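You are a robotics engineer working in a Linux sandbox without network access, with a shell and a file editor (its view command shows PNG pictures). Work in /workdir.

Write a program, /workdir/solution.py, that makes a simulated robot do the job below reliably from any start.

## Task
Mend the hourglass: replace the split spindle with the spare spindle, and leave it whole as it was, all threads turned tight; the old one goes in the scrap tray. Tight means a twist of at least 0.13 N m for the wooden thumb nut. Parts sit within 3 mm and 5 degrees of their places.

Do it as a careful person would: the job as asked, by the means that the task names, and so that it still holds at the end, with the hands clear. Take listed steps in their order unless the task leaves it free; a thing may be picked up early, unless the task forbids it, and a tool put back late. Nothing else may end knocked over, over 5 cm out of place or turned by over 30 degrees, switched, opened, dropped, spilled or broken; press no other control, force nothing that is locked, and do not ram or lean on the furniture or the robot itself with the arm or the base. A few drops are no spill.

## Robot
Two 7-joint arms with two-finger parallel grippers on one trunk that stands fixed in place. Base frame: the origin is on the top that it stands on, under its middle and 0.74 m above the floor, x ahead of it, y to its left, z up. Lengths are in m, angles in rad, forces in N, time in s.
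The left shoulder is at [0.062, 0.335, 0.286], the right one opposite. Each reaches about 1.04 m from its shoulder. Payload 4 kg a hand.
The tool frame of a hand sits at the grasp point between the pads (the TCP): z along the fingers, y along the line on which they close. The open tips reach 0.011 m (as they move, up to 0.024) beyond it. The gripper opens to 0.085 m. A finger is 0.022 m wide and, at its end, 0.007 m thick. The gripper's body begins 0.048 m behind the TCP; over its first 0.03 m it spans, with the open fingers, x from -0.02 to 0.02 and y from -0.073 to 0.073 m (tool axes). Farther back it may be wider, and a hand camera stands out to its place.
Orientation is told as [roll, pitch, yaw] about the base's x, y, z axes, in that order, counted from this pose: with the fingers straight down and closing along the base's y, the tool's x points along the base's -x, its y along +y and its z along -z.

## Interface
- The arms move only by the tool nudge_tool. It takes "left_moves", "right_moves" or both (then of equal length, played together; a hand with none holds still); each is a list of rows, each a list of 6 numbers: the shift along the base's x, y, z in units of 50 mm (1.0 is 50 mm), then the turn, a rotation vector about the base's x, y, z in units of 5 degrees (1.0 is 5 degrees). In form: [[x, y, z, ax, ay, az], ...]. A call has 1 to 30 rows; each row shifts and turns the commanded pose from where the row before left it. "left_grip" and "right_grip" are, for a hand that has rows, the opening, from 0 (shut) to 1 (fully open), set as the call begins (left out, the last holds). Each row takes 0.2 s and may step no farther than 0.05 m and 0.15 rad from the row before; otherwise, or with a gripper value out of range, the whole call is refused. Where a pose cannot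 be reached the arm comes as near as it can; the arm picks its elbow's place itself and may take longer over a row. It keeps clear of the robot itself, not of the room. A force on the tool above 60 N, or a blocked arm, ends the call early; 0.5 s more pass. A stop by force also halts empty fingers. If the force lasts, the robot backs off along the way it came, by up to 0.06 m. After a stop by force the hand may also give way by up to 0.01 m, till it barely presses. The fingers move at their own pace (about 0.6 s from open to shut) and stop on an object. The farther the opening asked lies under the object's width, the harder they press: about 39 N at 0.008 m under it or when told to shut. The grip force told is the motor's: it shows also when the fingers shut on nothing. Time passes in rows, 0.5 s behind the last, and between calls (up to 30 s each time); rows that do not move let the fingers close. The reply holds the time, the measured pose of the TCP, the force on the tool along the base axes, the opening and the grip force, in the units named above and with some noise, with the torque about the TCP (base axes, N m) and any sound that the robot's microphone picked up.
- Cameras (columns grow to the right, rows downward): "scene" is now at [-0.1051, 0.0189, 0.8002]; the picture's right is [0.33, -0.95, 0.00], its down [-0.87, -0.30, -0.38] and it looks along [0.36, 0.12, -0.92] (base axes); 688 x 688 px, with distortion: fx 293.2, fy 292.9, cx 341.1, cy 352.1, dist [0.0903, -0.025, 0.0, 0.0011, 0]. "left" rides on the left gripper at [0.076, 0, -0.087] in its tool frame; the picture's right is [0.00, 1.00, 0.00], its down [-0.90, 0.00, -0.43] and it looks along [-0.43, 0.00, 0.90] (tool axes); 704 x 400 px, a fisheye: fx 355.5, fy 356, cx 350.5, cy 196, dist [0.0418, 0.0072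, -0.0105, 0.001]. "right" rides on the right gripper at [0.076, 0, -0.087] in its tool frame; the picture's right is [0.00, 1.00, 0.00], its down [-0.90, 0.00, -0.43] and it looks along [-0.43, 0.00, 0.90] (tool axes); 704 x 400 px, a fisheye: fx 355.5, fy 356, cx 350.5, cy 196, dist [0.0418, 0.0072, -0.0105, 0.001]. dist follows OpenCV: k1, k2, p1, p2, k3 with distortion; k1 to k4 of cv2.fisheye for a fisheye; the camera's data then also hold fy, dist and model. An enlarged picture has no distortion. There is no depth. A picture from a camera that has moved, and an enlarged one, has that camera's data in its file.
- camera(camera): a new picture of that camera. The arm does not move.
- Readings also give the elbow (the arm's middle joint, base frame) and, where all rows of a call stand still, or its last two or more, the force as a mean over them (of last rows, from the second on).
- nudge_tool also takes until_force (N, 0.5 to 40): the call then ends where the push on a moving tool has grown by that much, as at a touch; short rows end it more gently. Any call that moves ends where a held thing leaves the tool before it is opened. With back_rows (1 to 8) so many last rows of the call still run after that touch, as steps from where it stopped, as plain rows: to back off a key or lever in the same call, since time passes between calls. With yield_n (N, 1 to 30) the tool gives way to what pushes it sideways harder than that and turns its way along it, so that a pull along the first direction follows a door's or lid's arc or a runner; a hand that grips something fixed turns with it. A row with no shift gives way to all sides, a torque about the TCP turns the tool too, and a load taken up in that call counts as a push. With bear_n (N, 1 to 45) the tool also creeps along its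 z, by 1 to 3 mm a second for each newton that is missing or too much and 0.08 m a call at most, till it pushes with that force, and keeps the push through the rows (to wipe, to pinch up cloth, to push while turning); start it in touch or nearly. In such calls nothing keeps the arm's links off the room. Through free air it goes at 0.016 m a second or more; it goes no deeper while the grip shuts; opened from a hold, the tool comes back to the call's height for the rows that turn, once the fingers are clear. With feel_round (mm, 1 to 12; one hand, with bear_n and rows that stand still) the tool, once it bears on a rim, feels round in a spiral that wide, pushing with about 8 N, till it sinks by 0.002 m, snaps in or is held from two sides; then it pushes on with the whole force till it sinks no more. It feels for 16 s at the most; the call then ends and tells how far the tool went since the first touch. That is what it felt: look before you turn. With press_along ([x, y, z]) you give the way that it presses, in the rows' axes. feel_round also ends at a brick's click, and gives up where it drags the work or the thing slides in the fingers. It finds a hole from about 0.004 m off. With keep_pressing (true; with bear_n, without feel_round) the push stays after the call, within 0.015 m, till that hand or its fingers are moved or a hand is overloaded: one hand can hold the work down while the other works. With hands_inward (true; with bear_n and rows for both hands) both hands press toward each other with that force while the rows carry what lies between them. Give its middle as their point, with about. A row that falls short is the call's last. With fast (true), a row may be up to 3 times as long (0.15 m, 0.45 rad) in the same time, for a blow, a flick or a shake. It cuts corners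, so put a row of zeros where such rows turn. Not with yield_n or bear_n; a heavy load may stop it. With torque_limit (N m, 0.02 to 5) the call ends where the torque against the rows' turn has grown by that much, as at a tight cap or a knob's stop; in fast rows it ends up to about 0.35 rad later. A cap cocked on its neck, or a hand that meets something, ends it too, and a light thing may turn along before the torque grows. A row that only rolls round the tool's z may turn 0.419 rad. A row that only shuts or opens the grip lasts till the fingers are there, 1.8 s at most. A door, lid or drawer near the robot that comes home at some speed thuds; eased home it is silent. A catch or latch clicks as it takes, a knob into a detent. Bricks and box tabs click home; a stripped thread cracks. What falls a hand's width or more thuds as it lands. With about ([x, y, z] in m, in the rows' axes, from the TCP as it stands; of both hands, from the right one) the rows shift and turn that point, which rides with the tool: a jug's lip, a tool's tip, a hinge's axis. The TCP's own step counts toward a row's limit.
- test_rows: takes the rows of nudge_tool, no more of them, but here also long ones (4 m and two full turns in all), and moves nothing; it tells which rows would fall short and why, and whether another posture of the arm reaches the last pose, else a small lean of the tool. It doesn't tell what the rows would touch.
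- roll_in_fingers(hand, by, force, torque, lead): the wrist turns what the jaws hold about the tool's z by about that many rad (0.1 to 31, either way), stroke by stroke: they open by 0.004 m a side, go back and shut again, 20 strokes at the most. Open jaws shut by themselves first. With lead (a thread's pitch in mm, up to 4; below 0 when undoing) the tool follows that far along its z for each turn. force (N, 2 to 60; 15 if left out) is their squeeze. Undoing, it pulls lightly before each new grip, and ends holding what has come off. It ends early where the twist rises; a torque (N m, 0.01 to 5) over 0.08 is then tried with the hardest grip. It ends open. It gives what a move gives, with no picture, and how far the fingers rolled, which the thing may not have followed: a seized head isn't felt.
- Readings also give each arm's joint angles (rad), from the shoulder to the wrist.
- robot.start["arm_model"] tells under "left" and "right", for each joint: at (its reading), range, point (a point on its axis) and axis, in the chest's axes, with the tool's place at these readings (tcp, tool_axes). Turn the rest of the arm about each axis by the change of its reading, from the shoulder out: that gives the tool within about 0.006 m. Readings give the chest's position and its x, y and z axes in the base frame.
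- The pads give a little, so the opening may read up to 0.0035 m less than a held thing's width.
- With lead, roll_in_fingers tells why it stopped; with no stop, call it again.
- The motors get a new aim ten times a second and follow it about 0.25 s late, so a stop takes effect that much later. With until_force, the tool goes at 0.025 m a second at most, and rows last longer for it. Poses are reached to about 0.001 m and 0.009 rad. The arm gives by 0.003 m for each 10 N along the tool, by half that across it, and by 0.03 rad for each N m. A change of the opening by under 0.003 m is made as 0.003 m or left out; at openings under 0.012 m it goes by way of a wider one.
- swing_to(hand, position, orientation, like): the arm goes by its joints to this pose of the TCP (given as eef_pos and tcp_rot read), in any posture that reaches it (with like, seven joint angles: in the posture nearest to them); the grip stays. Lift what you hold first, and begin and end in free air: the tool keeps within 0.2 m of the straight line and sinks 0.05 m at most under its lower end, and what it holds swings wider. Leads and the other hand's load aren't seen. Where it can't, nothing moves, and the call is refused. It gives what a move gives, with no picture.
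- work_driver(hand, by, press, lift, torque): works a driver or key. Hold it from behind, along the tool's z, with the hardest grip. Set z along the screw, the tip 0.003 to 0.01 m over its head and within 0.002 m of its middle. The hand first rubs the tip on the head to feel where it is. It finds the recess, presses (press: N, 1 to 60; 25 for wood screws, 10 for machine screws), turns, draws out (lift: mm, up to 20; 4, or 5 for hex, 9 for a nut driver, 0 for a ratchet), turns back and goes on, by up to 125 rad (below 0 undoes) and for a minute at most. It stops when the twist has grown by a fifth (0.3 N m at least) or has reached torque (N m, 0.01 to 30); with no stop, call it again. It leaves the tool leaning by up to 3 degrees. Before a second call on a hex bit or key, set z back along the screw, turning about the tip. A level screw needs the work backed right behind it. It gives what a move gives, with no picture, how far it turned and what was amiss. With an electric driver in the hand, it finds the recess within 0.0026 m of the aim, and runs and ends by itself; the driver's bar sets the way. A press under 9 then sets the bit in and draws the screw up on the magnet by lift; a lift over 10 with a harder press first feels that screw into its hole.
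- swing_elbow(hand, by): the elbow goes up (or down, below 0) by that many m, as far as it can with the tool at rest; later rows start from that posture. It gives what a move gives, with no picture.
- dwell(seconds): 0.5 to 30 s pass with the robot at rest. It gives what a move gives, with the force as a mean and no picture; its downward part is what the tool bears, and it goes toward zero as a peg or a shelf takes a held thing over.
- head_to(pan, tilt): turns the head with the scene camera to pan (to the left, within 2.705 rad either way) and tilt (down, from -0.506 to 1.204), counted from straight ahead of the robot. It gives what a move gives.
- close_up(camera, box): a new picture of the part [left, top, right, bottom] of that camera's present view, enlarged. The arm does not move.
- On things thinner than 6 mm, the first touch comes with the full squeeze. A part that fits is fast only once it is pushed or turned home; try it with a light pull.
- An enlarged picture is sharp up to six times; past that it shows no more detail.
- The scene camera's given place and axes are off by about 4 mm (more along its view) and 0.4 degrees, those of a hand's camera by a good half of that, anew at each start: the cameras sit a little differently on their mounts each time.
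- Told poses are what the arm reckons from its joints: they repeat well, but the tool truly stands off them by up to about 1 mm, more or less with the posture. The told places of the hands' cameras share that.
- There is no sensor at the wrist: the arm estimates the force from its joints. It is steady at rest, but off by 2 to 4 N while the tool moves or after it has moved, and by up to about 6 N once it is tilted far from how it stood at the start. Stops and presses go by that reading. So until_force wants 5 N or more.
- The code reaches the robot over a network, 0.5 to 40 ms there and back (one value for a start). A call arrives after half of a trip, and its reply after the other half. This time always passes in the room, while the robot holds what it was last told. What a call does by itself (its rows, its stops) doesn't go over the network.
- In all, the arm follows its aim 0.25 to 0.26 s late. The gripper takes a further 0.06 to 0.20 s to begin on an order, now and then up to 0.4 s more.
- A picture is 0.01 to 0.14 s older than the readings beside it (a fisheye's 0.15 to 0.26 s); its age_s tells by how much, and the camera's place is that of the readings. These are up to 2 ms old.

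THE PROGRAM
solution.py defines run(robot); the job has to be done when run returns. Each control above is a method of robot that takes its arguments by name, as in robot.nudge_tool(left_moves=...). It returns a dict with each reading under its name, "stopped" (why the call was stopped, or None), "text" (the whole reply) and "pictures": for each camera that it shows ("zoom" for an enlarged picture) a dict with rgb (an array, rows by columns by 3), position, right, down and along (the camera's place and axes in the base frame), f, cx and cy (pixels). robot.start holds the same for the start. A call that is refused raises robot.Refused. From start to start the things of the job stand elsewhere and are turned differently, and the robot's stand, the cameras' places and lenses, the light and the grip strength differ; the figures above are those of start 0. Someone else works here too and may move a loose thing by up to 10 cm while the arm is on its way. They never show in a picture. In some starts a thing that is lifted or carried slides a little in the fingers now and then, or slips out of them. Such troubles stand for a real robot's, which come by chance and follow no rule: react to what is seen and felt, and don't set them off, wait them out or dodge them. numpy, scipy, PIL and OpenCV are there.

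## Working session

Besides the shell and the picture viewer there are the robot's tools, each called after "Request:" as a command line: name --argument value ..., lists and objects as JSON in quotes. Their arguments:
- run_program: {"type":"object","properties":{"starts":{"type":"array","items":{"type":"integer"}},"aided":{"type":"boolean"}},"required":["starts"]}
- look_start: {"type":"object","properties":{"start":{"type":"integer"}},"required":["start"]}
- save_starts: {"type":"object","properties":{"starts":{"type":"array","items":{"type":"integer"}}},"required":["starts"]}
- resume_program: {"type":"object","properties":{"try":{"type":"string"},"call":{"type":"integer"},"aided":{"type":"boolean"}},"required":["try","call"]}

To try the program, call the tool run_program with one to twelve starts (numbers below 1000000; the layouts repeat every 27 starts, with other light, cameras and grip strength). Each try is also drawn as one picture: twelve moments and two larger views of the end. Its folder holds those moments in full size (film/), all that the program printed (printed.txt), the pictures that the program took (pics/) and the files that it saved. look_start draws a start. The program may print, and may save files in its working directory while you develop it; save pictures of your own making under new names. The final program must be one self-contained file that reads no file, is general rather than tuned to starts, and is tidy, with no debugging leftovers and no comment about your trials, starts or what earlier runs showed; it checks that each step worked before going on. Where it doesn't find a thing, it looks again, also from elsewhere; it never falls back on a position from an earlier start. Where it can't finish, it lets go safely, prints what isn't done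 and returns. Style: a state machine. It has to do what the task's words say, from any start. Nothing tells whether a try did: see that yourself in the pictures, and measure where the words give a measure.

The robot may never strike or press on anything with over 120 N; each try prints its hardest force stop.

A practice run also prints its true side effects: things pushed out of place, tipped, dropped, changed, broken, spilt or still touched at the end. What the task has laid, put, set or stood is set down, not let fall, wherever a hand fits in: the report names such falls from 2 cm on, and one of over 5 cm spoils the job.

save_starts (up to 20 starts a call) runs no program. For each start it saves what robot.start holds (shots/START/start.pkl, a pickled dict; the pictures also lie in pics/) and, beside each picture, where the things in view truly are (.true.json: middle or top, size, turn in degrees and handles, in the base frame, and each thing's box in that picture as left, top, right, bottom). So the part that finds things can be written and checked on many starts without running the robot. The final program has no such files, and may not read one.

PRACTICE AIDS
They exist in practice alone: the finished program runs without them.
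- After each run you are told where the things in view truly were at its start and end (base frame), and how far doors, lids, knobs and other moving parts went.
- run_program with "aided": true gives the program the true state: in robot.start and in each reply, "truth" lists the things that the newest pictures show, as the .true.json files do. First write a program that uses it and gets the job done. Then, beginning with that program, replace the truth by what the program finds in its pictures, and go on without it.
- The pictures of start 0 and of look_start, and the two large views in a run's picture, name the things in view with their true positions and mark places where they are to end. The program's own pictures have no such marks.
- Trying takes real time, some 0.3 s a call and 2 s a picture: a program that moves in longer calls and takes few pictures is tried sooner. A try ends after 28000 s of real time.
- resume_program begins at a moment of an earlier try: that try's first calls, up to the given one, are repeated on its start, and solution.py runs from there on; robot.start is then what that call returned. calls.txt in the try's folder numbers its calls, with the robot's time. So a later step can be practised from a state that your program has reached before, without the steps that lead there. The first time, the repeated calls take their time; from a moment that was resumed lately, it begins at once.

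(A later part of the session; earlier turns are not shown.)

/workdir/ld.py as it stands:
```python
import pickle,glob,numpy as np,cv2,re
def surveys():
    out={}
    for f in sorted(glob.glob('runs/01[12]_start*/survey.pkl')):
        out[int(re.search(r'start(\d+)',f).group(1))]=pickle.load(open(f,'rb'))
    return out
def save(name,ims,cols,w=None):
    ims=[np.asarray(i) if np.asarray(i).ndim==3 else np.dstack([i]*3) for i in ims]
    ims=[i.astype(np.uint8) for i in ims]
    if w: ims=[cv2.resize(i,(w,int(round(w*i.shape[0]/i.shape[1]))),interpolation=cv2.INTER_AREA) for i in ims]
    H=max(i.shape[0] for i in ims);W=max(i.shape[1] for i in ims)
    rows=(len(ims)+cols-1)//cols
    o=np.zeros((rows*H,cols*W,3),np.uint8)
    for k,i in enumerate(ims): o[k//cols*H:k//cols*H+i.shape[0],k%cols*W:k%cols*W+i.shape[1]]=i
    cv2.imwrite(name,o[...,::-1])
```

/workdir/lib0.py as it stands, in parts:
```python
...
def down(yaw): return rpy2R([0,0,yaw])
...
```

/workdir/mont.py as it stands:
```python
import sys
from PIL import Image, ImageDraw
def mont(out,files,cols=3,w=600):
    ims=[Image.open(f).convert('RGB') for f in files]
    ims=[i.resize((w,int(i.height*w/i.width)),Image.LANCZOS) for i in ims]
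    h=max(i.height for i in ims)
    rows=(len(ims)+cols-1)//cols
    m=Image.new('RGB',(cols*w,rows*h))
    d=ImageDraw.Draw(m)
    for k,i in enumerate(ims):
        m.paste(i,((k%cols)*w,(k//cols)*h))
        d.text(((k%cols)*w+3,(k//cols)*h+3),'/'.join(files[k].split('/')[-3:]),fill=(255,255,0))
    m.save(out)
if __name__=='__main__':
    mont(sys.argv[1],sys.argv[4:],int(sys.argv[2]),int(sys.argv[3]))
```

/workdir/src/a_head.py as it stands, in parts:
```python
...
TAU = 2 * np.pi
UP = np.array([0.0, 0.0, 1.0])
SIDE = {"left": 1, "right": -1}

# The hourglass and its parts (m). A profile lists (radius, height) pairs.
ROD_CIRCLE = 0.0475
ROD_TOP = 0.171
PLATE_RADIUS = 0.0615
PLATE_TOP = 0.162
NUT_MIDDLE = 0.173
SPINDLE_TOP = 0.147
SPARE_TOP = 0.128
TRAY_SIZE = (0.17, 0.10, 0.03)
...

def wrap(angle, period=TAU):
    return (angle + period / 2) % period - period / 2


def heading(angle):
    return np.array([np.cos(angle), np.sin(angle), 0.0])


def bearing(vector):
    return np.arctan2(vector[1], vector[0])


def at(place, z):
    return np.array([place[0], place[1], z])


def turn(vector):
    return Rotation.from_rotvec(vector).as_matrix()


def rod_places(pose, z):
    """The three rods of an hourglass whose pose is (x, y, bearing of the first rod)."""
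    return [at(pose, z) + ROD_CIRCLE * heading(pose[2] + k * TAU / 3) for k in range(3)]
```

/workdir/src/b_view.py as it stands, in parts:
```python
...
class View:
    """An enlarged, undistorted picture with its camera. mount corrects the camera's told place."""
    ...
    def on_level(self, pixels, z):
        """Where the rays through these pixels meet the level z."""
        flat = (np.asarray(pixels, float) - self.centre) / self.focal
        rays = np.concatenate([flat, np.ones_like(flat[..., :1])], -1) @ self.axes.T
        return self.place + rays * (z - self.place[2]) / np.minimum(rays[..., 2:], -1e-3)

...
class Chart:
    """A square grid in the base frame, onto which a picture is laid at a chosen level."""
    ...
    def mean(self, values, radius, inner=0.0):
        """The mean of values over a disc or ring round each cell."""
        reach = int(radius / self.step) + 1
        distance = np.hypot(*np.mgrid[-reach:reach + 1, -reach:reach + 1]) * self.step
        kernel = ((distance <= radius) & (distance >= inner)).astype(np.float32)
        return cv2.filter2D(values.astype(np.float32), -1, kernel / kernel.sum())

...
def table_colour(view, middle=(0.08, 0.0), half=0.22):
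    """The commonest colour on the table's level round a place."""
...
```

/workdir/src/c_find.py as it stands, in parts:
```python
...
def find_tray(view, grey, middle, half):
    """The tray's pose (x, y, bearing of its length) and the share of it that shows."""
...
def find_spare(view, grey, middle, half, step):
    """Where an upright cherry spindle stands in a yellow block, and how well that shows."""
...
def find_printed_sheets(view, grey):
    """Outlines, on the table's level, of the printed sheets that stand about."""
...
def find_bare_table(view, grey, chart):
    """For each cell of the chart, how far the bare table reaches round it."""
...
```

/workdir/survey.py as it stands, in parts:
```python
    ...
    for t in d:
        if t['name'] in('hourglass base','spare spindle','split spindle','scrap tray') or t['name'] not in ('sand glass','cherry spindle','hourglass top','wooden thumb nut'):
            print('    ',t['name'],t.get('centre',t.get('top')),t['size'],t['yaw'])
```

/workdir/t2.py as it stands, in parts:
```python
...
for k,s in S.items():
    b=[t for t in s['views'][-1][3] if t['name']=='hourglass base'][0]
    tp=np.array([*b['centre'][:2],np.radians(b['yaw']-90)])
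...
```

View /workdir/pics/b.png

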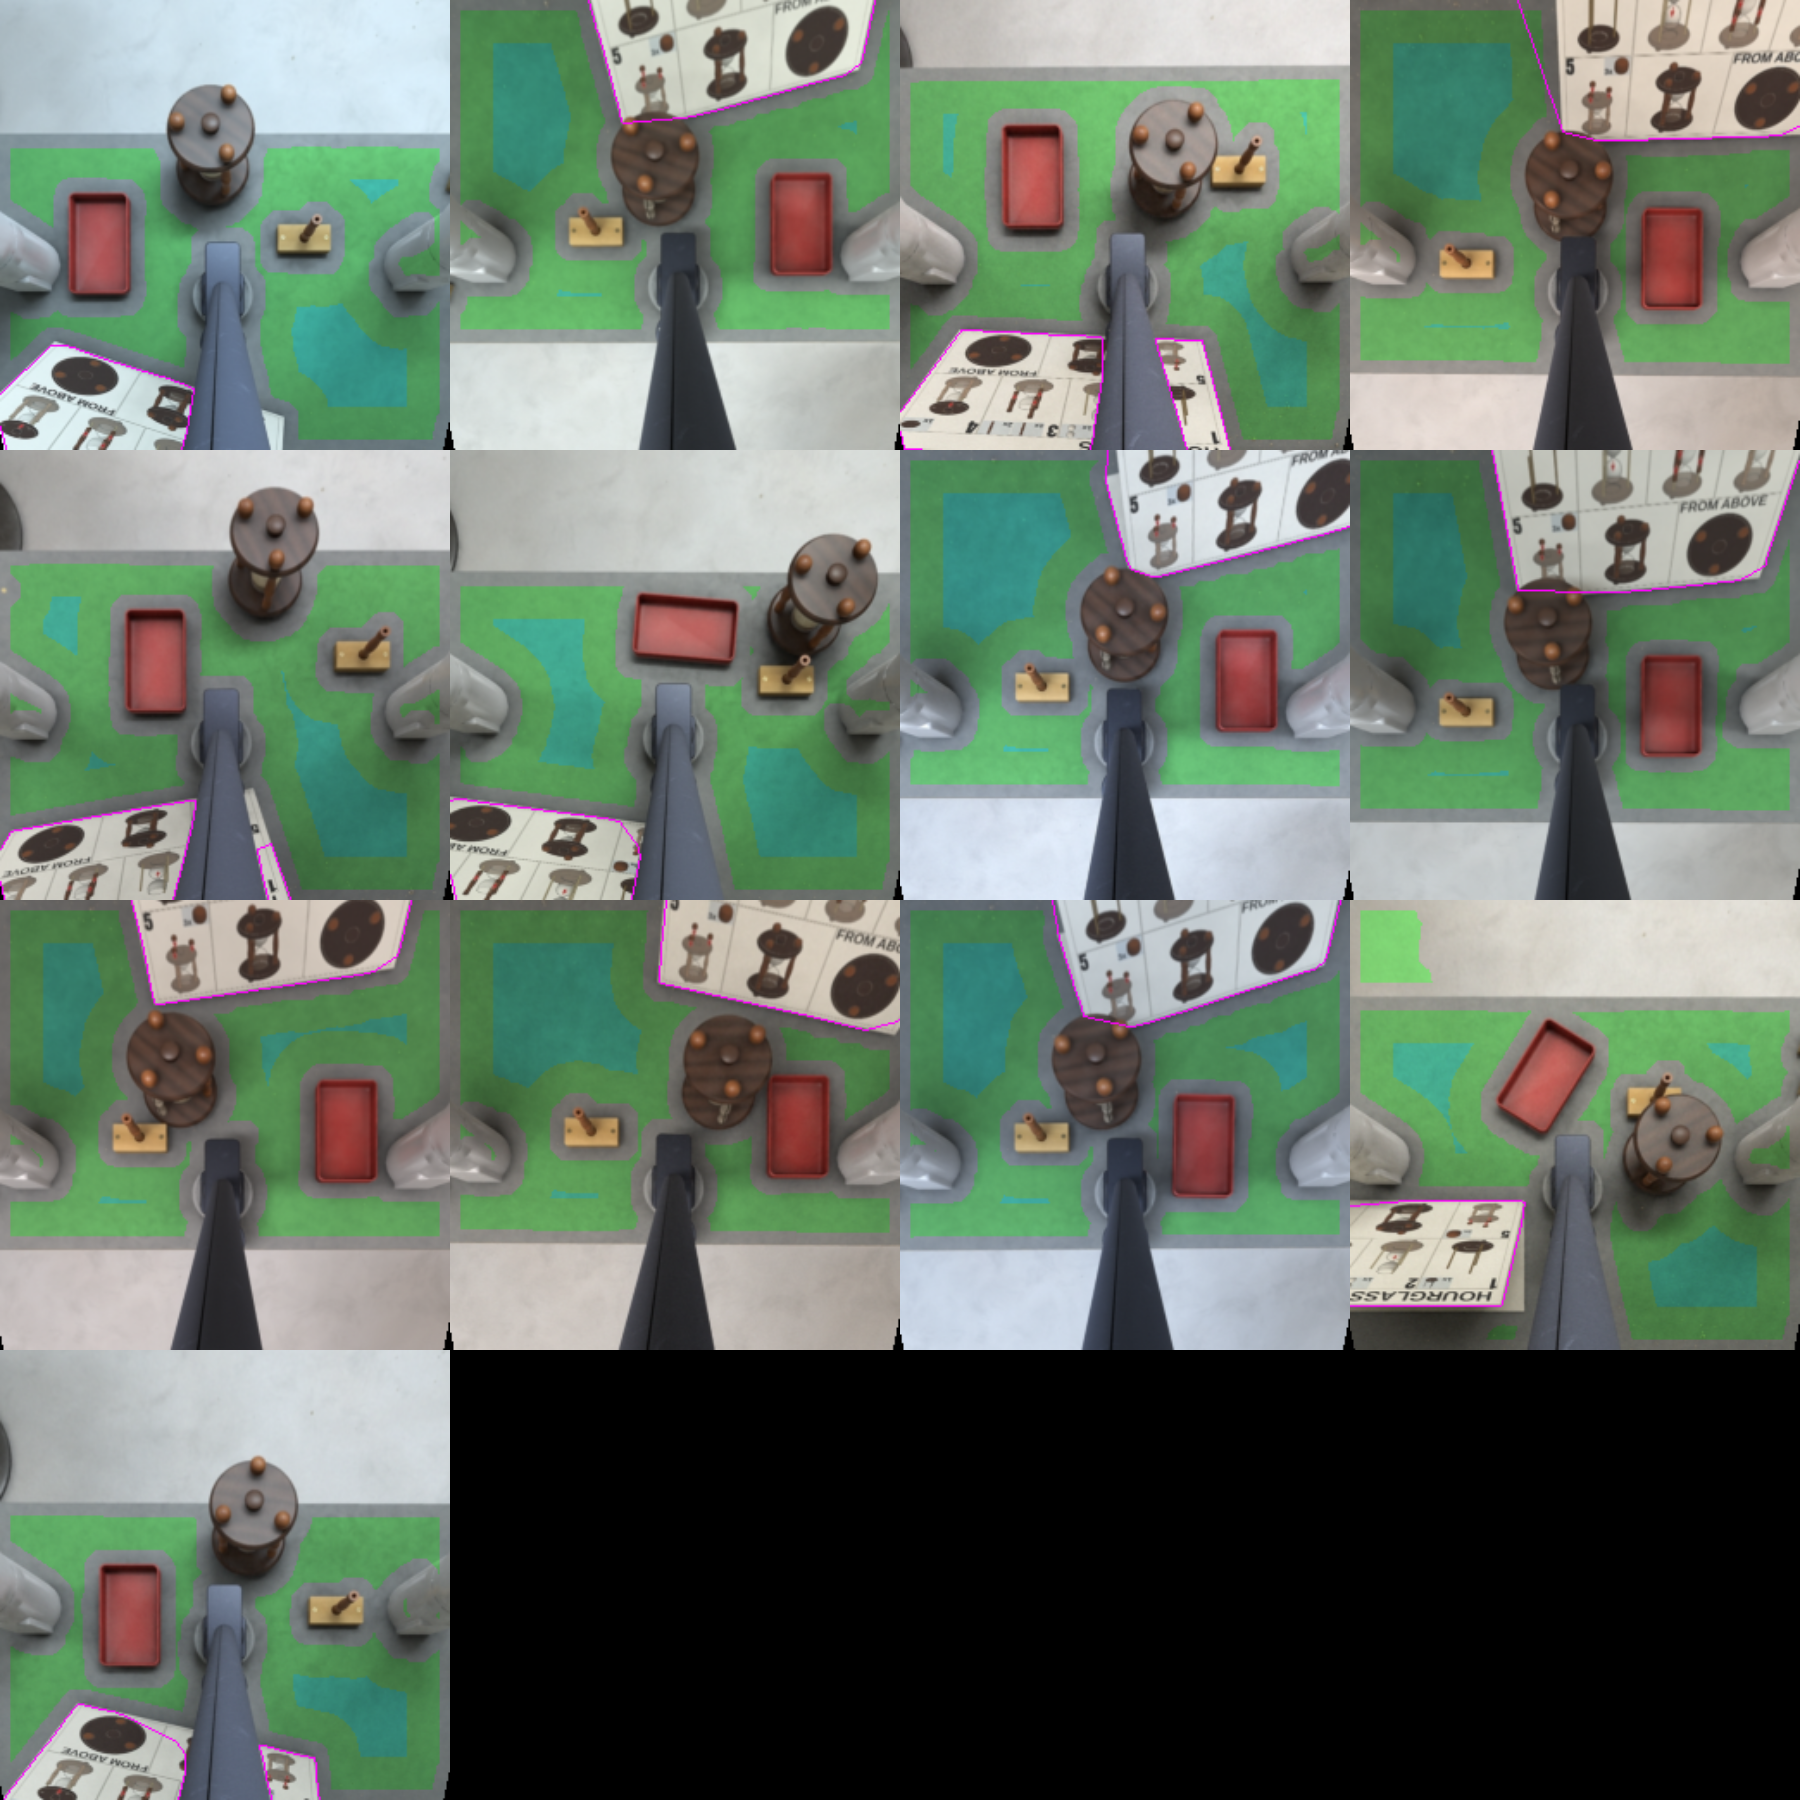

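```bash
cd /workdir
cat > t4.py <<'E'
import glob
exec(''.join(open(f).read() for f in sorted(glob.glob('src/[ab]_*.py'))))
from ld import *
S=surveys()
def tri(obs):
    A=np.zeros((3,3));b=np.zeros(3)
    for v,px in obs:
        d=v.axes@np.r_[(np.array(px)-v.centre)/v.focal,1];d/=np.linalg.norm(d)
        M=np.eye(3)-np.outer(d,d);A+=M;b+=M@v.place
    return np.linalg.solve(A,b)
s=S[31]; z=View(s['zoom']); h=View(s['views'][0][0])
k=704/480;m=688/600
print(tri([(z,(326*m,276*m)),(h,(208*k,57*k))]),tri([(z,(286*m,276*m)),(h,(283*k,68*k))]))
print(z.on_level([[272*m,338*m],[341*m,338*m]],0.03))
for zz in (.2,.3,.5,.6): print(zz,np.round(z.on_level([[290*m,330*m],[318*m,330*m],[243*m,599*m],[380*m,599*m]],zz),3).tolist())
E
python3 t4.py; python3 mont.py pics/a.png 2 900 runs/010_start0/film/05*.png runs/012_start45/film/11*.png
```

```text
[ 0.07030187 -0.02816061  0.10460643] [0.06678313 0.02278539 0.12620308]
[[ 0.00053511  0.04136885  0.03      ]
 [ 0.00039908 -0.05601931  0.03      ]]
0.2 [[-0.014, 0.012, 0.2], [-0.014, -0.018, 0.2], [-0.262, 0.055, 0.2], [-0.263, -0.073, 0.2]]
0.3 [[-0.029, 0.01, 0.3], [-0.029, -0.015, 0.3], [-0.236, 0.046, 0.3], [-0.236, -0.061, 0.3]]
0.5 [[-0.059, 0.006, 0.5], [-0.059, -0.009, 0.5], [-0.183, 0.027, 0.5], [-0.183, -0.037, 0.5]]
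0.6 [[-0.074, 0.004, 0.6], [-0.074, -0.006, 0.6], [-0.156, 0.018, 0.6], [-0.156, -0.024, 0.6]]
```

View /workdir/pics/a.png

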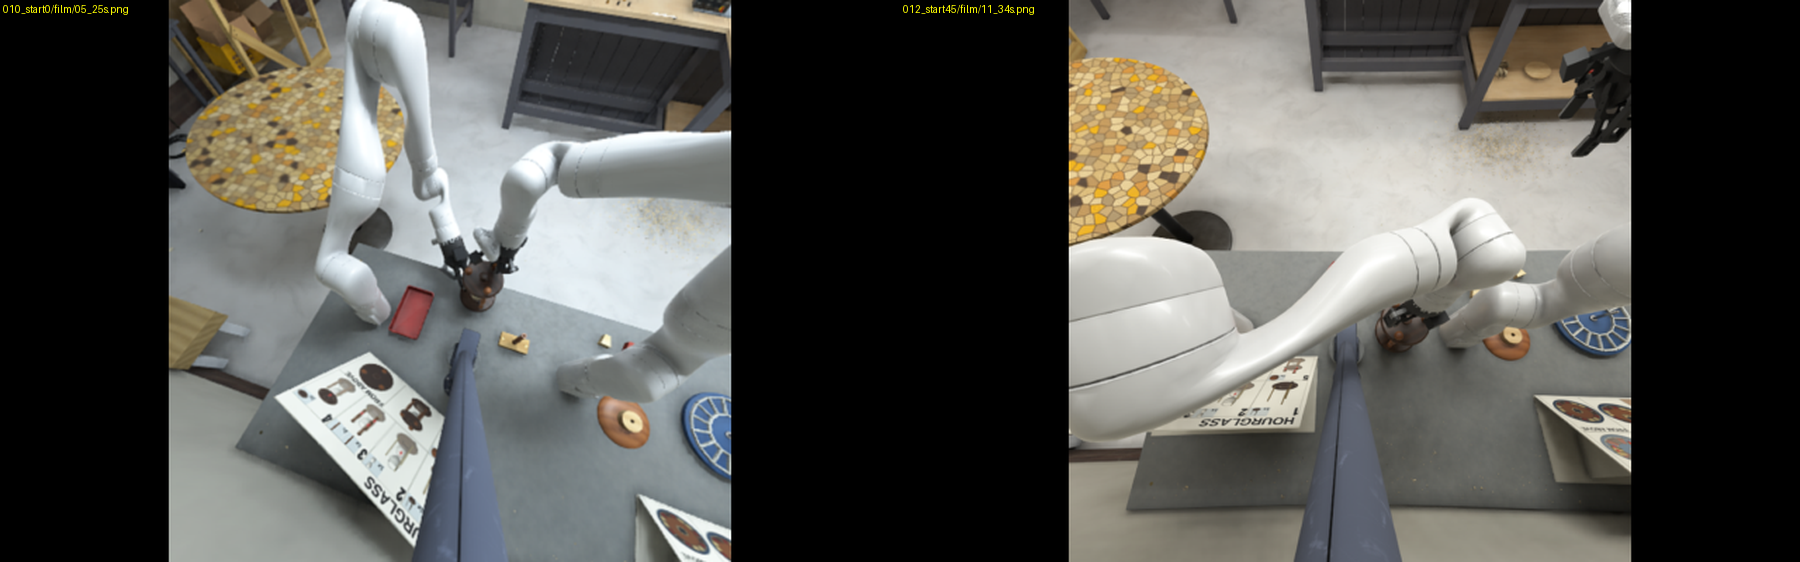

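```bash
cd /workdir
python3 - <<'E'
s=open('src/a_head.py').read()
s=s.replace("ROD_CIRCLE = 0.0475","ROD_CIRCLE = 0.047")
a=s.index("NUT = [");b=s.index("\n\ndef wrap")
s=s[:a]+'''SPINDLE_LENGTH = 0.12
THREAD_PITCH = 0.0008
NUT = [(0.0083, 0.0), (0.0104, 0.004), (0.0109, 0.008), (0.01085, 0.012), (0.0105, 0.015), (0.009, 0.018),
       (0.0065, 0.02), (0.002, 0.0215)]
KNOB = [(0.01285, 0.006), (0.0129, 0.009), (0.0133, 0.012), (0.009, 0.014), (0.004, 0.0155)]
PLATE = [(0.0622, -0.008), (0.0619, -0.0052), (0.0582, 0.0)]
'''+s[b:]
s=s.replace("PLATE_RADIUS = 0.0615\n","PLATE_RADIUS = 0.0622\n")
open('src/a_head.py','w').write(s)
E
cat > src/e_space.py <<'E'


# ---------------------------------------------------------------- room to move
# A pose is [x, y, z, lean about x, lean about y, roll]; roll is the bearing of the hand's camera.

UPPER_ARM, FOREARM, HAND_LENGTH = 0.4208, 0.3144, 0.3095
LOWEST_JOINTS = np.array([-2.9, -2.1, -1.0, 0.2, -2.6, 0.1, -2.86])
HIGHEST_JOINTS = np.array([2.9, 2.1, 1.0, 2.48, 2.6, 1.95, 2.86])
TRAVEL_HEIGHT = 0.35


def shoulder(hand):
    return np.array([0.06, 0.33 * SIDE[hand], 0.2857])


def upright(place, z, roll):
    return np.array([place[0], place[1], z, 0.0, 0.0, roll])


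def leaning(place, toward, lean, roll):
    """A pose with the wrist leaning out toward a bearing."""
    return np.array([*place, -lean * np.sin(toward), lean * np.cos(toward), roll])


def raised(pose, z):
    return np.array([*pose[:2], z, *pose[3:]])


def moved(pose, shift=(0, 0, 0), roll=0.0):
    return pose + [*shift, 0, 0, roll]


def tool_axes(poses):
    poses = np.asarray(poses)
    return turn(poses[..., 3:] * [1, 1, 0]) @ turn(poses[..., 3:] * [0, 0, 1]) @ np.diag([1.0, -1.0, -1.0])


def middle_roll(hand, place):
    """The roll that leaves the wrist midway between its stops."""
    return bearing(np.asarray(place[:2]) - shoulder(hand)[:2])


def within_stops(hand, place, roll):
    return middle_roll(hand, place) + wrap(roll - middle_roll(hand, place))


def between(start, end, step, angle_step):
    """Evenly spaced poses after start, up to end."""
    change = end - start
    turned = np.linalg.norm(change[3:5]) + abs(change[5])
    count = max(1, int(np.ceil(max(np.linalg.norm(change[:3]) / step, turned / angle_step) - 1e-6)))
    return start + change * np.arange(1, count + 1)[:, None] / count


def along(corners):
    return np.vstack([corners[0]] + [between(a, b, 0.02, 0.15) for a, b in zip(corners, corners[1:])])


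def posture(hand, poses):
    """Joint angles, with the elbow straight up, and the elbow's place for each pose."""
    side, axes = SIDE[hand], tool_axes(poses)
    reach = poses[:, :3] - HAND_LENGTH * axes[:, :, 2] - shoulder(hand)
    bend = np.arccos(np.clip(((reach ** 2).sum(1) - UPPER_ARM ** 2 - FOREARM ** 2) / (2 * UPPER_ARM * FOREARM), -1, 1))
    swing = np.arctan2(reach[:, 1], reach[:, 0])
    lift = np.arctan2(np.hypot(reach[:, 0], reach[:, 1]), reach[:, 2]) \
        - np.arctan2(FOREARM * np.sin(bend), UPPER_ARM + FOREARM * np.cos(bend))
    forearm = Rotation.from_euler("ZY", np.column_stack([swing, lift + bend])).as_matrix()
    wrist = forearm.transpose(0, 2, 1) @ axes @ np.diag([-1.0, -1.0, 1.0])
    joints = np.column_stack([-side * swing, lift, 0 * lift, bend, side * np.arctan2(wrist[:, 1, 2], wrist[:, 0, 2]),
                              np.arccos(np.clip(wrist[:, 2, 2], -1, 1)),
                              side * np.arctan2(wrist[:, 2, 1], -wrist[:, 2, 0])])
    outward = np.column_stack([np.sin(lift) * np.cos(swing), np.sin(lift) * np.sin(swing), np.cos(lift)])
    return joints, shoulder(hand) + UPPER_ARM * outward


def hand_balls(gap):
    """Balls (x, y, z, radius) in the tool frame that cover a hand, with some margin."""
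    balls = [(0, 0, z, 0.055) for z in (-0.14, -0.18, -0.22, -0.26, -0.31)]
    balls += [(0, 0, -0.1, 0.048), (0.078, 0, -0.098, 0.036), (0.05, 0, -0.11, 0.03)]
    for side in (-1, 1):
        balls += [(x, side * (gap / 2 + 0.0035), z, 0.006) for x in (-0.007, 0.007) for z in (0.019, 0.009)]
        balls += [(0, side * (gap / 2 + 0.006), -0.006, 0.013), (0, side * (gap / 2 + 0.017), -0.032, 0.02),
                  (0, side * (0.03 + gap / 5), -0.064, 0.027)]
    return np.array(balls)


def arm_balls(hand, poses, gap, load=()):
    """For each pose, the middles of balls that cover the arm and what it holds; and their radii."""
    _, elbows = posture(hand, poses)
    axes, balls = tool_axes(poses), np.vstack([hand_balls(gap), np.reshape(load, (-1, 4))])
    wrists = poses[:, :3] - HAND_LENGTH * axes[:, :, 2]
    shares = np.linspace(0, 1, 8)[:, None]
    links = [start[:, None] + shares * (elbows - start)[:, None] for start in (wrists, 0 * wrists + shoulder(hand))]
    middles = poses[:, None, :3] + balls[:, :3] @ axes.transpose(0, 2, 1)
    return np.concatenate([middles] + links, axis=1), np.r_[balls[:, 3], np.full(16, 0.055)]


def distance_to(corners, points):
    """How far points lie outside a convex outline; below zero inside it."""
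    sides = np.roll(corners, -1, axis=0) - corners
    offsets = points[..., None, :] - corners
    shares = np.clip((offsets * sides).sum(-1) / np.maximum((sides ** 2).sum(-1), 1e-12), 0, 1)
    distance = np.linalg.norm(offsets - shares[..., None] * sides, axis=-1).min(-1)
    cross = sides[:, 0] * offsets[..., 1] - sides[:, 1] * offsets[..., 0]
    return np.where((cross > 0).all(-1) | (cross < 0).all(-1), -distance, distance)


def rectangle(pose, length, width):
    return np.array([(at(pose, 0) + a * length / 2 * heading(pose[2]) + b * width / 2 * heading(pose[2] + TAU / 4))[:2]
                     for a, b in ((1, 1), (-1, 1), (-1, -1), (1, -1))])


class Bench:
    """The table's bare places and all that stands on it, as upright prisms."""

    def __init__(self):
        self.chart = Chart((0.12, 0.0), 0.39, 0.003)
        self.bare = np.zeros(self.chart.xy.shape[:2])
        self.prisms = {}
        self.put("post bracket", rectangle((0.01, 0, 0), 0.12, 0.056), 0.0, 0.125)
        self.put("post foot", (0, 0), 0.05, 0.06)
        for k, z in enumerate(np.arange(0.12, 0.8, 0.06)):
            self.put(f"post {k}", (-0.29 * (z - 0.09), 0), 0.03, z + 0.06, z)
        for hand in SIDE:
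            self.put(f"{hand} column", shoulder(hand)[:2], 0.048, 0.3)

    def put(self, name, corners, radius, high, low=-1.0):
        self.prisms[name] = (np.reshape(corners, (-1, 2)), radius, low, high)

    def remove(self, prefix):
        self.prisms = {name: prism for name, prism in self.prisms.items() if not name.startswith(prefix)}

    def put_hourglass(self, pose, with_top):
        self.remove("hourglass")
        self.put("hourglass base", pose[:2], PLATE_RADIUS, 0.028)
        for k, (radius, low, high) in enumerate([(0.027, 0, 0.06), (0.02, 0, 0.07), (0.012, 0, 0.15),
                                                 (0.02, 0.104, 0.15), (0.027, 0.114, 0.15)]):
            self.put(f"hourglass glass {k}", pose[:2], radius, high, low)
        for k, rod in enumerate(rod_places(pose, 0)):
            self.put(f"hourglass rod {k}", rod[:2], 0.0075, ROD_TOP + 0.013 * with_top)
        if with_top:
            self.put("hourglass top", pose[:2], PLATE_RADIUS, PLATE_TOP, SPINDLE_TOP)
            self.put("hourglass knob", pose[:2], 0.013, PLATE_TOP + 0.016, PLATE_TOP)

    def gaps(self, hand, poses, gap, other=None, load=(), ignore=()):
        """For each pose, the least room round the arm; -1 where it is out of reach.

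        other is the pose of the other hand.
        """
        poses = np.atleast_2d(poses)
        joints, _ = posture(hand, poses)
        middles, radii = arm_balls(hand, poses, gap, load)
        least = np.where(((joints > LOWEST_JOINTS) & (joints < HIGHEST_JOINTS)).all(1), 1.0, -1.0)
        for name, (corners, radius, low, high) in self.prisms.items():
            if name.startswith(tuple(ignore)):
                continue
            some = slice(-16) if name == f"{hand} column" else slice(None)
            aside = distance_to(corners, middles[:, some, :2]) - radius
            above = np.maximum(middles[:, some, 2] - high, low - middles[:, some, 2])
            away = np.hypot(np.maximum(aside, 0), np.maximum(above, 0)) + np.minimum(np.maximum(aside, above), 0)
            least = np.minimum(least, (away - radii[some]).min(1))
        if other is not None:
            other_middles, other_radii = arm_balls(other_hand(hand), other[None], 0.04)
            apart = np.linalg.norm(middles[:, :, None] - other_middles[0], axis=-1) - radii[:, None] - other_radii
            least = np.minimum(least, apart.min((1, 2)))
        return least

    def room(self, hand, corners, gap, **details):
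        """The least room along a path through these poses."""
        poses = along(corners)
        joints, _ = posture(hand, poses)
        if len(poses) > 1 and abs(np.diff(joints, axis=0)).max() > 1.0:
            return -1.0
        return self.gaps(hand, poses, gap, **details).min()

    def roll_range(self, hand, place, z, gap, **details):
        """The widest span of rolls through which an upright hand can turn at a place."""
        rolls = middle_roll(hand, place) + np.linspace(-2.65, 2.65, 29)
        free = self.gaps(hand, [upright(place, z, roll) for roll in rolls], gap, **details) > 0
        changes = np.flatnonzero(np.diff(np.r_[False, free, False])).reshape(-1, 2)
        first, past = max(changes, key=lambda span: span[1] - span[0], default=(14, 15))
        return rolls[first], rolls[past - 1]

    def spots(self, radius, near):
        """Bare places with room for a thing of this radius, nearest first."""
        places = self.chart.xy[::4, ::4][self.bare[::4, ::4] > radius]
        for name, (corners, size, low, _) in self.prisms.items():
            if low < 0.03:
                places = places[distance_to(corners, places) - size > radius]
        return places[np.argsort(np.linalg.norm(places - near[:2], axis=1))]


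def other_hand(hand):
    return "left" if hand == "right" else "right"


def rest_pose(hand):
    place = (0.33, 0.4 * SIDE[hand])
    return upright(place, 0.45, within_stops(hand, place, -1.55 * SIDE[hand]))
E
cat > src/f_plan.py <<'E'


# ---------------------------------------------------------------- plans

NUT_GRIP = 0.027        # the TCP over a gripped nut's foot
KNOB_GRIP = 0.0265      # the TCP over the top's upper face
SPARE_GRIP = -0.008     # the TCP over the spare's upper end
SPLIT_GRIP = 0.009      # the TCP over the split spindle's upper end
CARRY_HEIGHT = 0.235
SPINDLE_CARRY_HEIGHT = 0.32
LAY_LEAN = np.radians(40)
NUT_LOAD = [(0, 0, 0.016, 0.014)]
TOP_LOAD = [(*(0.052 * heading(a))[:2], 0.032, 0.014) for a in np.arange(16) * TAU / 16]
SPINDLE_LOAD = [(0, 0, z, 0.012) for z in np.linspace(0.03, 0.12, 6)]


def hold_path(rod, toward, lean, hand):
    """From travel height to a grip on a spindle's waist, with the camera underneath."""
    waist = at(rod, 0.075)
    pose = leaning(waist, toward, lean, within_stops(hand, waist + 0.25 * heading(toward), toward))
    back = -tool_axes(pose)[:, 2]
    ready = moved(pose, 0.075 * back + 0.02 * heading(toward))
    return [raised(ready, TRAVEL_HEIGHT), ready, moved(pose, 0.045 * back), moved(pose, 0.013 * back)]


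def plan_hold(bench, glass, helper):
    """The best way for a hand to steady the hourglass by a spindle while the other turns the nuts."""
    worker, options = other_hand(helper), []
    for k, rod in enumerate(rod_places(glass, 0)):
        for offset in np.radians(np.arange(-48, 49, 6)):
            for lean in np.radians([44, 52, 60]):
                toward = glass[2] + k * TAU / 3 + offset
                path = hold_path(rod, toward, lean, helper)
                if bench.gaps(helper, path, 0.028, ignore=[f"hourglass rod {k}"]).min() < 0:
                    continue
                room = bench.room(helper, path, 0.028, other=rest_pose(worker), ignore=[f"hourglass rod {k}"])
                far_room = bench.room(helper, path, 0.028, ignore=["hourglass"])
                if room > 0:
                    merit = 20 * min(far_room, 0.03) + 60 * min(room, 0.004) - 0.5 * offset ** 2 - abs(lean - 0.9)
                    options.append((merit, k, toward, lean, path))
    best = None
    for merit, k, toward, lean, path in sorted(options, key=lambda option: -option[0])[:12]:
        spans = [np.ptp(stroke_range(bench, worker, rod, path[-1])) for rod in rod_places(glass, 0)]
        merit += 0.2 * np.mean(spans)
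        if min(spans) > 2.0 and (best is None or merit > best["merit"]):
            best = dict(merit=merit, hand=helper, rod=k, path=path)
    return best


def stroke_range(bench, hand, rod, other):
    return bench.roll_range(hand, rod, PLATE_TOP + NUT_GRIP, 0.034, other=other, ignore=["hourglass"])


def carry_path(start, end, height):
    return [start, raised(start, height), raised(end, height), end]


def plan_parking(bench, hand, start, radius, grip_height, load, other):
    """A path that takes a gripped part from start to a bare spot; None if there is none."""
    for spot in bench.spots(radius, start):
        rolls = middle_roll(hand, spot) + np.linspace(-2.5, 2.5, 11)
        ends = np.array([upright(spot, grip_height, roll) for roll in rolls])
        gaps = np.minimum(bench.gaps(hand, ends, 0.045, other=other), 0.02)
        for k in np.argsort(0.001 * abs(rolls - start[5]) - gaps)[:2]:
            path = carry_path(start, ends[k], CARRY_HEIGHT)
            if gaps[k] > 0.008 and bench.room(hand, path[1:], 0.045, other=other, load=load) > 0.004:
                return path
    return None


def spindle_grips(bench, hand, glass, k, z):
    """Upright grips on the head of spindle k that keep the fingers off the glass, the roomiest first."""
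    rod, options = rod_places(glass, 0)[k], []
    for side in (0, np.pi):
        for offset in (0, -0.25, 0.25):
            grip = upright(rod, z, within_stops(hand, rod, glass[2] + k * TAU / 3 + side + offset))
            path = [raised(grip, TRAVEL_HEIGHT), grip]
            room = bench.room(hand, path, 0.03, other=rest_pose(other_hand(hand)), ignore=[f"hourglass rod {k}"])
            if room > 0:
                options.append((abs(offset) + 0.05 * abs(grip[5] - middle_roll(hand, rod)), grip))
    return [grip for _, grip in sorted(options, key=lambda option: option[0])]


def lay_path(tray, toward, roll):
    """Poses that set a spindle's foot in the tray and let it swivel in the fingers until it lies."""
    hinge = SPLIT_GRIP + 0.006
    length = SPINDLE_LENGTH - 0.006
    foot = at(tray, 0.009) - 0.056 * heading(toward)
    poses = []
    for share in np.linspace(0, 1, 9):
        slope = LAY_LEAN + share * (np.radians(86.5) - LAY_LEAN)
        head = foot + length * (np.sin(slope) * heading(toward) + np.cos(slope) * UP)
        pose = leaning(head, toward, LAY_LEAN * (1 - share), roll)
        poses.append(moved(pose, -hinge * tool_axes(pose)[:, 2]))
    return poses


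def plan_scrapping(bench, hand, glass, k, tray):
    """The grip on the split spindle, the path to the tray and the poses that lay it down."""
    best, other = None, rest_pose(other_hand(hand))
    for grip in spindle_grips(bench, hand, glass, k, SPINDLE_TOP + SPLIT_GRIP)[:3]:
        for toward in (tray[2], tray[2] + np.pi):
            for side in (0, np.pi):
                laying = lay_path(tray, toward, within_stops(hand, tray, toward + side))
                carry = [raised(grip, SPINDLE_CARRY_HEIGHT), raised(laying[0], SPINDLE_CARRY_HEIGHT - 0.02),
                         moved(laying[0], 0.012 * UP)]
                leaving = [raised(laying[-1], TRAVEL_HEIGHT)]
                room = min(bench.room(hand, carry, 0.014, other=other, load=SPINDLE_LOAD,
                                      ignore=["tray", f"hourglass rod {k}"]),
                           bench.room(hand, laying + leaving, 0.03, other=other, ignore=["tray"]))
                merit = min(room, 0.02) - 0.002 * abs(laying[0][5] - grip[5])
                if room > 0 and (best is None or merit > best["merit"]):
                    best = dict(merit=merit, hand=hand, grip=grip, carry=carry, laying=laying)
    return best


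def plan_fetching(bench, hand, glass, k, spare):
    """The grip on the spare in its block and the grip with which it ends on rod k."""
    best, other = None, rest_pose(other_hand(hand))
    for seat in spindle_grips(bench, hand, glass, k, SPINDLE_TOP + SPARE_GRIP)[:3]:
        for roll in middle_roll(hand, spare) + np.linspace(-2.6, 2.6, 27):
            grip = upright(spare, SPARE_TOP + SPARE_GRIP, roll)
            room = bench.room(hand, carry_path(grip, seat, SPINDLE_CARRY_HEIGHT)[:3], 0.034, other=other,
                              ignore=["spare"])
            merit = min(room, 0.02) - 0.002 * abs(roll - seat[5])
            if room > 0 and (best is None or merit > best["merit"]):
                best = dict(merit=merit, hand=hand, grip=grip, seat=seat)
        if best:
            break
    return best


def plan_lifting(bench, hand, glass):
    """A path that takes the top by its knob to a bare spot; None if there is none."""
    other = rest_pose(other_hand(hand))
    grips = np.array([upright(glass, PLATE_TOP + KNOB_GRIP, middle_roll(hand, glass) + roll)
                      for roll in (0, -0.7, 0.7, -1.4, 1.4)])
    gaps = np.minimum(bench.gaps(hand, grips, 0.045, other=other, ignore=["hourglass"]), 0.02)
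    if gaps.max() < 0:
        return None
    return plan_parking(bench, hand, grips[np.argmax(gaps)], PLATE_RADIUS + 0.006, 0.015 + KNOB_GRIP, TOP_LOAD, other)
E
cat > t5.py <<'E'
import glob,time,sys
exec(''.join(open(f).read() for f in sorted(glob.glob('src/[a-f]_*.py'))))
from ld import *
S=surveys(); ims=[]
for k,s in S.items():
    t0=time.time()
    v=View(s['zoom']); g=table_colour(v); T={t['name']:t for t in s['truth']}
    glass=np.array([*T['hourglass base']['centre'][:2],np.radians(T['hourglass base']['yaw']-90)])
    tray,_=find_tray(v,g,(0.12,0),0.38); spare,_=find_spare(v,g,(0.12,0),0.36,0.002)
    B=Bench(); B.bare=find_bare_table(v,g,B.chart)
    for i,h in enumerate(find_printed_sheets(v,g)): B.put(f'sheet {i}',h,0,.27)
    B.put('tray',rectangle(tray,*TRAY_SIZE[:2]),0,.03); B.put('spare',spare,.008,SPARE_TOP); B.put('spare block',spare,.04,.02)
    B.put_hourglass(glass,True)
    H=[plan_hold(B,glass,h) for h in SIDE]
    o=f'{k%27} '+' '.join('-' if not p else f"{p['hand']} r{p['rod']} m{p['merit']:.2f} az{np.degrees(p['path'][-1][5]):.0f} l{np.degrees(np.hypot(*p['path'][-1][3:5])):.0f}" for p in H)
    H=[p for p in H if p]
    im=np.clip(B.chart.lay(v,0.0),0,255).astype(np.uint8); im=cv2.resize(im,None,fx=2,fy=2)
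    px=lambda p:tuple(int(x) for x in ((np.array(p[:2])-B.chart.origin)/B.chart.step*2)[::-1])
    if H:
        p=max(H,key=lambda p:p['merit']); w=other_hand(p['hand'])
        e=p['path'][-1]; cv2.line(im,px(e),px(e[:3]-.31*tool_axes(e)[:,2]),(0,0,255) if w=='right' else (255,128,0),3)
        for j,rod in enumerate(rod_places(glass,0)):
            lo,hi=stroke_range(B,w,rod,e)
            q=plan_parking(B,w,upright(rod,.194,hi),.028,NUT_GRIP,NUT_LOAD,e)
            o+=f' | {hi-lo:.1f} '+str(None if q is None else q[-1][:2].round(2))
            if q: B.put(f'nut {j}',q[-1][:2],.022,.022); cv2.circle(im,px(q[-1]),7,(255,255,0),2)
        B.put_hourglass(glass,False)
        L=[(h,plan_lifting(B,h,glass)) for h in (w,p['hand'])]
        o+=' top '+str([(h[0],q[-1][:2].round(2).tolist()) for h,q in L if q])
        L=[q for h,q in L if q]
        if L: B.put('top',L[0][-1][:2],PLATE_RADIUS,.031); cv2.circle(im,px(L[0][-1]),41,(0,255,0),2)
    o+=' scrap '+str([(q['hand'][0],round(float(q['merit']),3)) for q in [plan_scrapping(B,h,glass,0,tray) for h in SIDE] if q])
    o+=' fetch '+str([(q['hand'][0],round(float(q['merit']),3)) for q in [plan_fetching(B,h,glass,0,spare) for h in SIDE] if q])
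    print(o,'%.1fs'%(time.time()-t0)); ims.append(cv2.resize(im[::-1,::-1],(450,450)))
save('pics/a.png',ims,4)
E
python3 t5.py
```

```text
0 left r1 m1.80 az64 l52 right r0 m1.89 az-32 l52 | 5.3 [ 0.21 -0.11] | 5.3 [0.1  0.08] | 5.3 [ 0.02 -0.09] top [('l', [0.2, -0.21]), ('r', [-0.14, -0.17])] scrap [('r', 0.019)] fetch [('l', 0.02)] 5.0s
1 left r2 m1.30 az62 l52 right r1 m1.05 az-58 l44 | 5.3 [0.03 0.09] | 5.3 [ 0.21 -0.09] | 3.2 [ 0.1  -0.08] top [('r', [0.22, 0.19]), ('l', [0.27, 0.19])] scrap [('l', 0.007)] fetch [('r', 0.02)] 3.4s
2 left r1 m1.72 az64 l44 right r0 m1.87 az-26 l52 | 5.3 [0.27 0.03] | 5.3 [0.19 0.07] | 5.3 [ 0.07 -0.11] top [('l', [0.09, -0.21]), ('r', [0.02, 0.13])] scrap [('l', 0.012), ('r', 0.012)] fetch [('l', 0.02)] 4.3s
4 left r2 m1.64 az60 l52 - | 5.3 [0.02 0.1 ] | 5.3 [ 0.2 -0.1] | 3.6 [-0.02  0.14] top [('r', [0.16, 0.16]), ('l', [0.27, 0.15])] scrap [] fetch [('r', 0.02)] 4.4s
5 left r1 m1.89 az61 l52 right r0 m1.89 az-59 l52 | 5.3 [ 0.29 -0.21] | 5.3 [0.21 0.03] | 5.3 [ 0.15 -0.08] top [('r', [0.26, 0.25]), ('l', [0.07, -0.11])] scrap [('r', 0.017)] fetch [('l', 0.018)] 4.3s
6 - right r0 m1.70 az-51 l52 | 5.3 [ 0.09 -0.1 ] | 5.3 [ 0.04 -0.14] | 2.5 [ 0.02 -0.2 ] top [('r', [-0.09, -0.13])] scrap [] fetch [('l', 0.019)] 5.1s
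7 left r2 m1.64 az52 l52 - | 5.3 [0.03 0.09] | 5.3 [ 0.23 -0.11] | 3.6 [0.03 0.16] top [('r', [0.22, 0.16]), ('l', [0.26, 0.15])] scrap [] fetch [('r', 0.02)] 4.7s
8 left r2 m1.20 az57 l60 - | 5.3 [0.02 0.1 ] | 3.0 [ 0.2  -0.08] | 3.6 [-0.02  0.14] top [('r', [0.17, 0.2]), ('l', [0.32, 0.31])] scrap [] fetch [('r', 0.02)] 5.2s
10 left r2 m1.55 az66 l52 right r1 m1.57 az-60 l44 | 5.3 [0.28 0.2 ] | 5.3 [ 0.09 -0.09] | 5.3 [0.33 0.22] top [('l', [0.2, -0.07]), ('r', [0.2, -0.07])] scrap [('l', 0.019)] fetch [('r', 0.02)] 4.2s
12 left r2 m1.89 az66 l52 right r0 m1.36 az198 l60 | 5.3 [-0.05 -0.1 ] | 5.3 [0.04 0.09] | 5.3 [0.02 0.14] top [('r', [0.21, 0.07]), ('l', [0.21, 0.07])] scrap [] fetch [('r', 0.02)] 5.2s
17 left r2 m1.70 az56 l52 - | 5.3 [0.03 0.09] | 3.2 [ 0.22 -0.08] | 5.3 [0.03 0.17] top [('r', [0.21, 0.21]), ('l', [0.28, 0.2])] scrap [('l', 0.01)] fetch [('r', 0.02)] 3.2s
18 - - scrap [] fetch [] 1.4s
19 left r0 m1.80 az18 l52 right r0 m1.87 az-18 l52 | 5.3 [0.21 0.09] | 5.3 [ 0.05 -0.1 ] | 5.3 [ 0.13 -0.16] top [('l', [0.16, -0.25]), ('r', [-0.09, -0.13])] scrap [('r', 0.014)] fetch [('l', 0.02)] 4.1s
```

```bash
cd /workdir; cat > dbg.py <<'E'
def why(B,hand,corners,gap,**d):
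    poses=along(corners); j,_=posture(hand,poses)
    bad=np.flatnonzero(~((j>LOWEST_JOINTS)&(j<HIGHEST_JOINTS)).all(0))
    if len(bad): return 'J%s %s %s'%(bad+1,j.min(0)[bad].round(2),j.max(0)[bad].round(2))
    P=B.prisms; r={}
    dd={k:v for k,v in d.items() if k!='other'}
    for n in P:
        B.prisms={n:P[n]}; r[n]=B.gaps(hand,poses,gap,**dd).min()
    B.prisms={}; r['other']=B.gaps(hand,poses,gap,**d).min(); B.prisms=P
    n=min(r,key=r.get); return '%s %.3f'%(n,r[n])
def bench_for(s):
    v=View(s['zoom']); g=table_colour(v); T={t['name']:t for t in s['truth']}
    glass=np.array([*T['hourglass base']['centre'][:2],np.radians(T['hourglass base']['yaw']-90)])
    tray,_=find_tray(v,g,(0.12,0),0.38); spare,_=find_spare(v,g,(0.12,0),0.36,0.002)
    B=Bench(); B.bare=find_bare_table(v,g,B.chart)
    for i,h in enumerate(find_printed_sheets(v,g)): B.put(f'sheet {i}',h,0,.27)
    B.put('tray',rectangle(tray,*TRAY_SIZE[:2]),0,.03); B.put('spare',spare,.008,SPARE_TOP); B.put('spare block',spare,.04,.02)
    B.put_hourglass(glass,True)
    return B,glass,tray,spare
E
cat > t6.py <<'E'
import glob,time,sys
exec(''.join(open(f).read() for f in sorted(glob.glob('src/[a-f]_*.py'))+['dbg.py']))
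from ld import *
S=surveys()
for k in (31,33,34,35,39,45):
    B,glass,tray,spare=bench_for(S[k]); B.put_hourglass(glass,False)
    for hand in SIDE:
        other=rest_pose(other_hand(hand)); rod=rod_places(glass,0)[0]
        print(k%27,hand,'grips',[why(B,hand,[raised(g,.35),g],.03,other=other,ignore=['hourglass rod 0']) for g in [upright(rod,.156,within_stops(hand,rod,glass[2]+s)) for s in (0,np.pi)]])
        print('   lay',[why(B,hand,lay_path(tray,t,within_stops(hand,tray,t+s)),.03,other=other,ignore=['tray']) for t in (tray[2],tray[2]+np.pi) for s in (0,np.pi)])
B,glass,tray,spare=bench_for(S[45])
for hand in SIDE:
  for k,rod in enumerate(rod_places(glass,0)):
    print(hand,k,np.ptp(stroke_range(B,hand,rod,rest_pose(other_hand(hand)))).round(1),[(round(np.degrees(wrap(glass[2]+k*TAU/3))+o),why(B,hand,hold_path(rod,glass[2]+k*TAU/3+np.radians(o),.9,hand),.028,other=rest_pose(other_hand(hand)),ignore=[f'hourglass rod {k}'])) for o in (-45,-20,0,20,45)])
E
python3 t6.py
```

```text
4 left grips ['hourglass glass 4 0.011', 'hourglass glass 4 0.011']
   lay ['sheet 0 -0.012', 'sheet 0 -0.012', 'post 6 -0.066', 'post 6 -0.066']
4 right grips ['hourglass glass 4 0.011', 'hourglass glass 4 0.011']
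   lay ['J[4 5 6] [ 2.4  -3.14  0.09] [ 2.73 -0.52  0.88]', 'J[4 5 6 7] [ 2.4  -3.14  0.09 -1.27] [ 2.73 -0.52  0.88  3.03]', 'J[4 5 6] [2.38 0.5  0.08] [2.72 3.14 0.9 ]', 'J[4 5 6 7] [ 2.38  0.5   0.08 -2.96] [2.72 3.14 0.9  1.21]']
6 left grips ['hourglass glass 4 0.011', 'hourglass glass 4 0.011']
   lay ['J[4] [2.27] [2.65]', 'J[4 7] [2.27 0.54] [2.65 3.13]', 'hourglass glass 4 -0.008', 'J[7] [-2.92] [-2.74]']
6 right grips ['hourglass glass 4 0.011', 'hourglass glass 4 0.011']
   lay ['post bracket 0.065', 'J[7] [-3.01] [-2.89]', 'J[4 6] [2.38 0.08] [2.85 0.87]', 'J[4 6 7] [ 2.38  0.08 -3.05] [2.85 0.87 3.13]']
7 left grips ['hourglass glass 4 0.011', 'hourglass glass 4 0.011']
   lay ['sheet 0 -0.006', 'sheet 0 -0.006', 'post 5 -0.031', 'post 5 -0.031']
7 right grips ['hourglass glass 4 0.011', 'hourglass glass 4 0.011']
   lay ['J[4 5 6] [ 2.34 -3.14  0.08] [ 2.78 -0.34  0.94]', 'J[4 5 6 7] [ 2.34 -3.14  0.08 -3.05] [ 2.78 -0.34  0.94  3.  ]', 'J[4 5] [ 2.57 -3.14] [2.9  2.68]', 'J[4 5 7] [ 2.57 -3.14 -3.11] [2.9  2.68 2.69]']
8 left grips ['post 1 -0.006', 'hourglass glass 4 0.011']
   lay ['sheet 0 -0.013', 'sheet 0 -0.013', 'post 6 -0.064', 'post 6 -0.064']
8 right grips ['post 1 -0.006', 'hourglass glass 4 0.011']
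   lay ['J[4 5 6] [ 2.39 -3.14  0.08] [ 2.72 -0.51  0.89]', 'J[4 5 6 7] [ 2.39 -3.14  0.08 -1.24] [ 2.72 -0.51  0.89  2.96]', 'J[4 5 6] [2.39 0.51 0.08] [2.72 3.14 0.9 ]', 'J[4 5 6 7] [ 2.39  0.51  0.08 -2.96] [2.72 3.14 0.9  1.24]']
12 left grips ['hourglass glass 4 0.011', 'hourglass glass 4 0.011']
   lay ['sheet 0 -0.017', 'sheet 0 -0.017', 'post 5 -0.027', 'post 5 -0.027']
12 right grips ['hourglass glass 4 0.011', 'hourglass glass 4 0.011']
   lay ['J[4 5 6] [ 2.33 -3.14  0.09] [ 2.77 -0.33  0.96]', 'J[4 5 6 7] [ 2.33 -3.14  0.09 -0.86] [ 2.77 -0.33  0.96  3.13]', 'J[4 5] [ 2.59 -3.14] [2.91 2.73]', 'J[4 5 7] [ 2.59 -3.14 -3.09] [2.91 2.73 3.11]']
18 left grips ['hourglass glass 4 0.011', 'hourglass glass 4 0.011']
   lay ['J[4] [2.45] [2.75]', 'J[4 7] [ 2.45 -3.04] [2.75 3.13]', 'sheet 0 0.021', 'J[7] [2.67] [2.92]']
18 right grips ['hourglass glass 4 0.011', 'hourglass glass 4 0.011']
   lay ['sheet 0 0.001', 'sheet 0 0.001', 'spare block 0.093', 'post bracket 0.075']
left 0 5.3 [(-14, 'J[6] [1.51] [2.15]'), (11, 'spare -0.019'), (31, 'spare -0.020'), (51, 'spare -0.008'), (76, 'J[4] [2.3] [2.72]')]
left 1 4.9 [(106, 'J[4] [2.27] [2.67]'), (131, 'post 4 -0.066'), (151, 'post 4 -0.025'), (171, 'post 6 -0.035'), (196, 'J[6] [1.55] [2.21]')]
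left 2 1.9 [(-134, 'J[4 6] [0.   2.18] [0.26 2.59]'), (-109, 'J[4 6] [0.   2.43] [0.   2.73]'), (-89, 'J[4 6] [0.   2.46] [0.   2.77]'), (-69, 'J[4 6] [0.   2.42] [0.   2.72]'), (-44, 'J[4 6] [0.   2.11] [0.37 2.58]')]
right 0 5.3 [(-14, 'spare -0.018'), (11, 'J[6] [1.13] [1.95]'), (31, 'J[6] [1.24] [2.04]'), (51, 'J[6] [1.32] [2.12]'), (76, 'J[6] [1.36] [2.16]')]
right 1 2.5 [(106, 'J[6] [1.36] [2.16]'), (131, 'J[6] [1.32] [2.12]'), (151, 'J[6] [1.24] [2.05]'), (171, 'J[6] [1.13] [1.95]'), (196, 'hourglass glass 0 0.005')]
right 2 0.0 [(-134, 'J[4] [2.17] [2.72]'), (-109, 'J[4] [2.27] [2.91]'), (-89, 'J[4 5 6 7] [ 2.3   0.    0.05 -3.11] [3.   3.12 1.96 0.  ]'), (-69, 'J[4] [2.27] [2.92]'), (-44, 'J[4] [2.18] [2.73]')]
```

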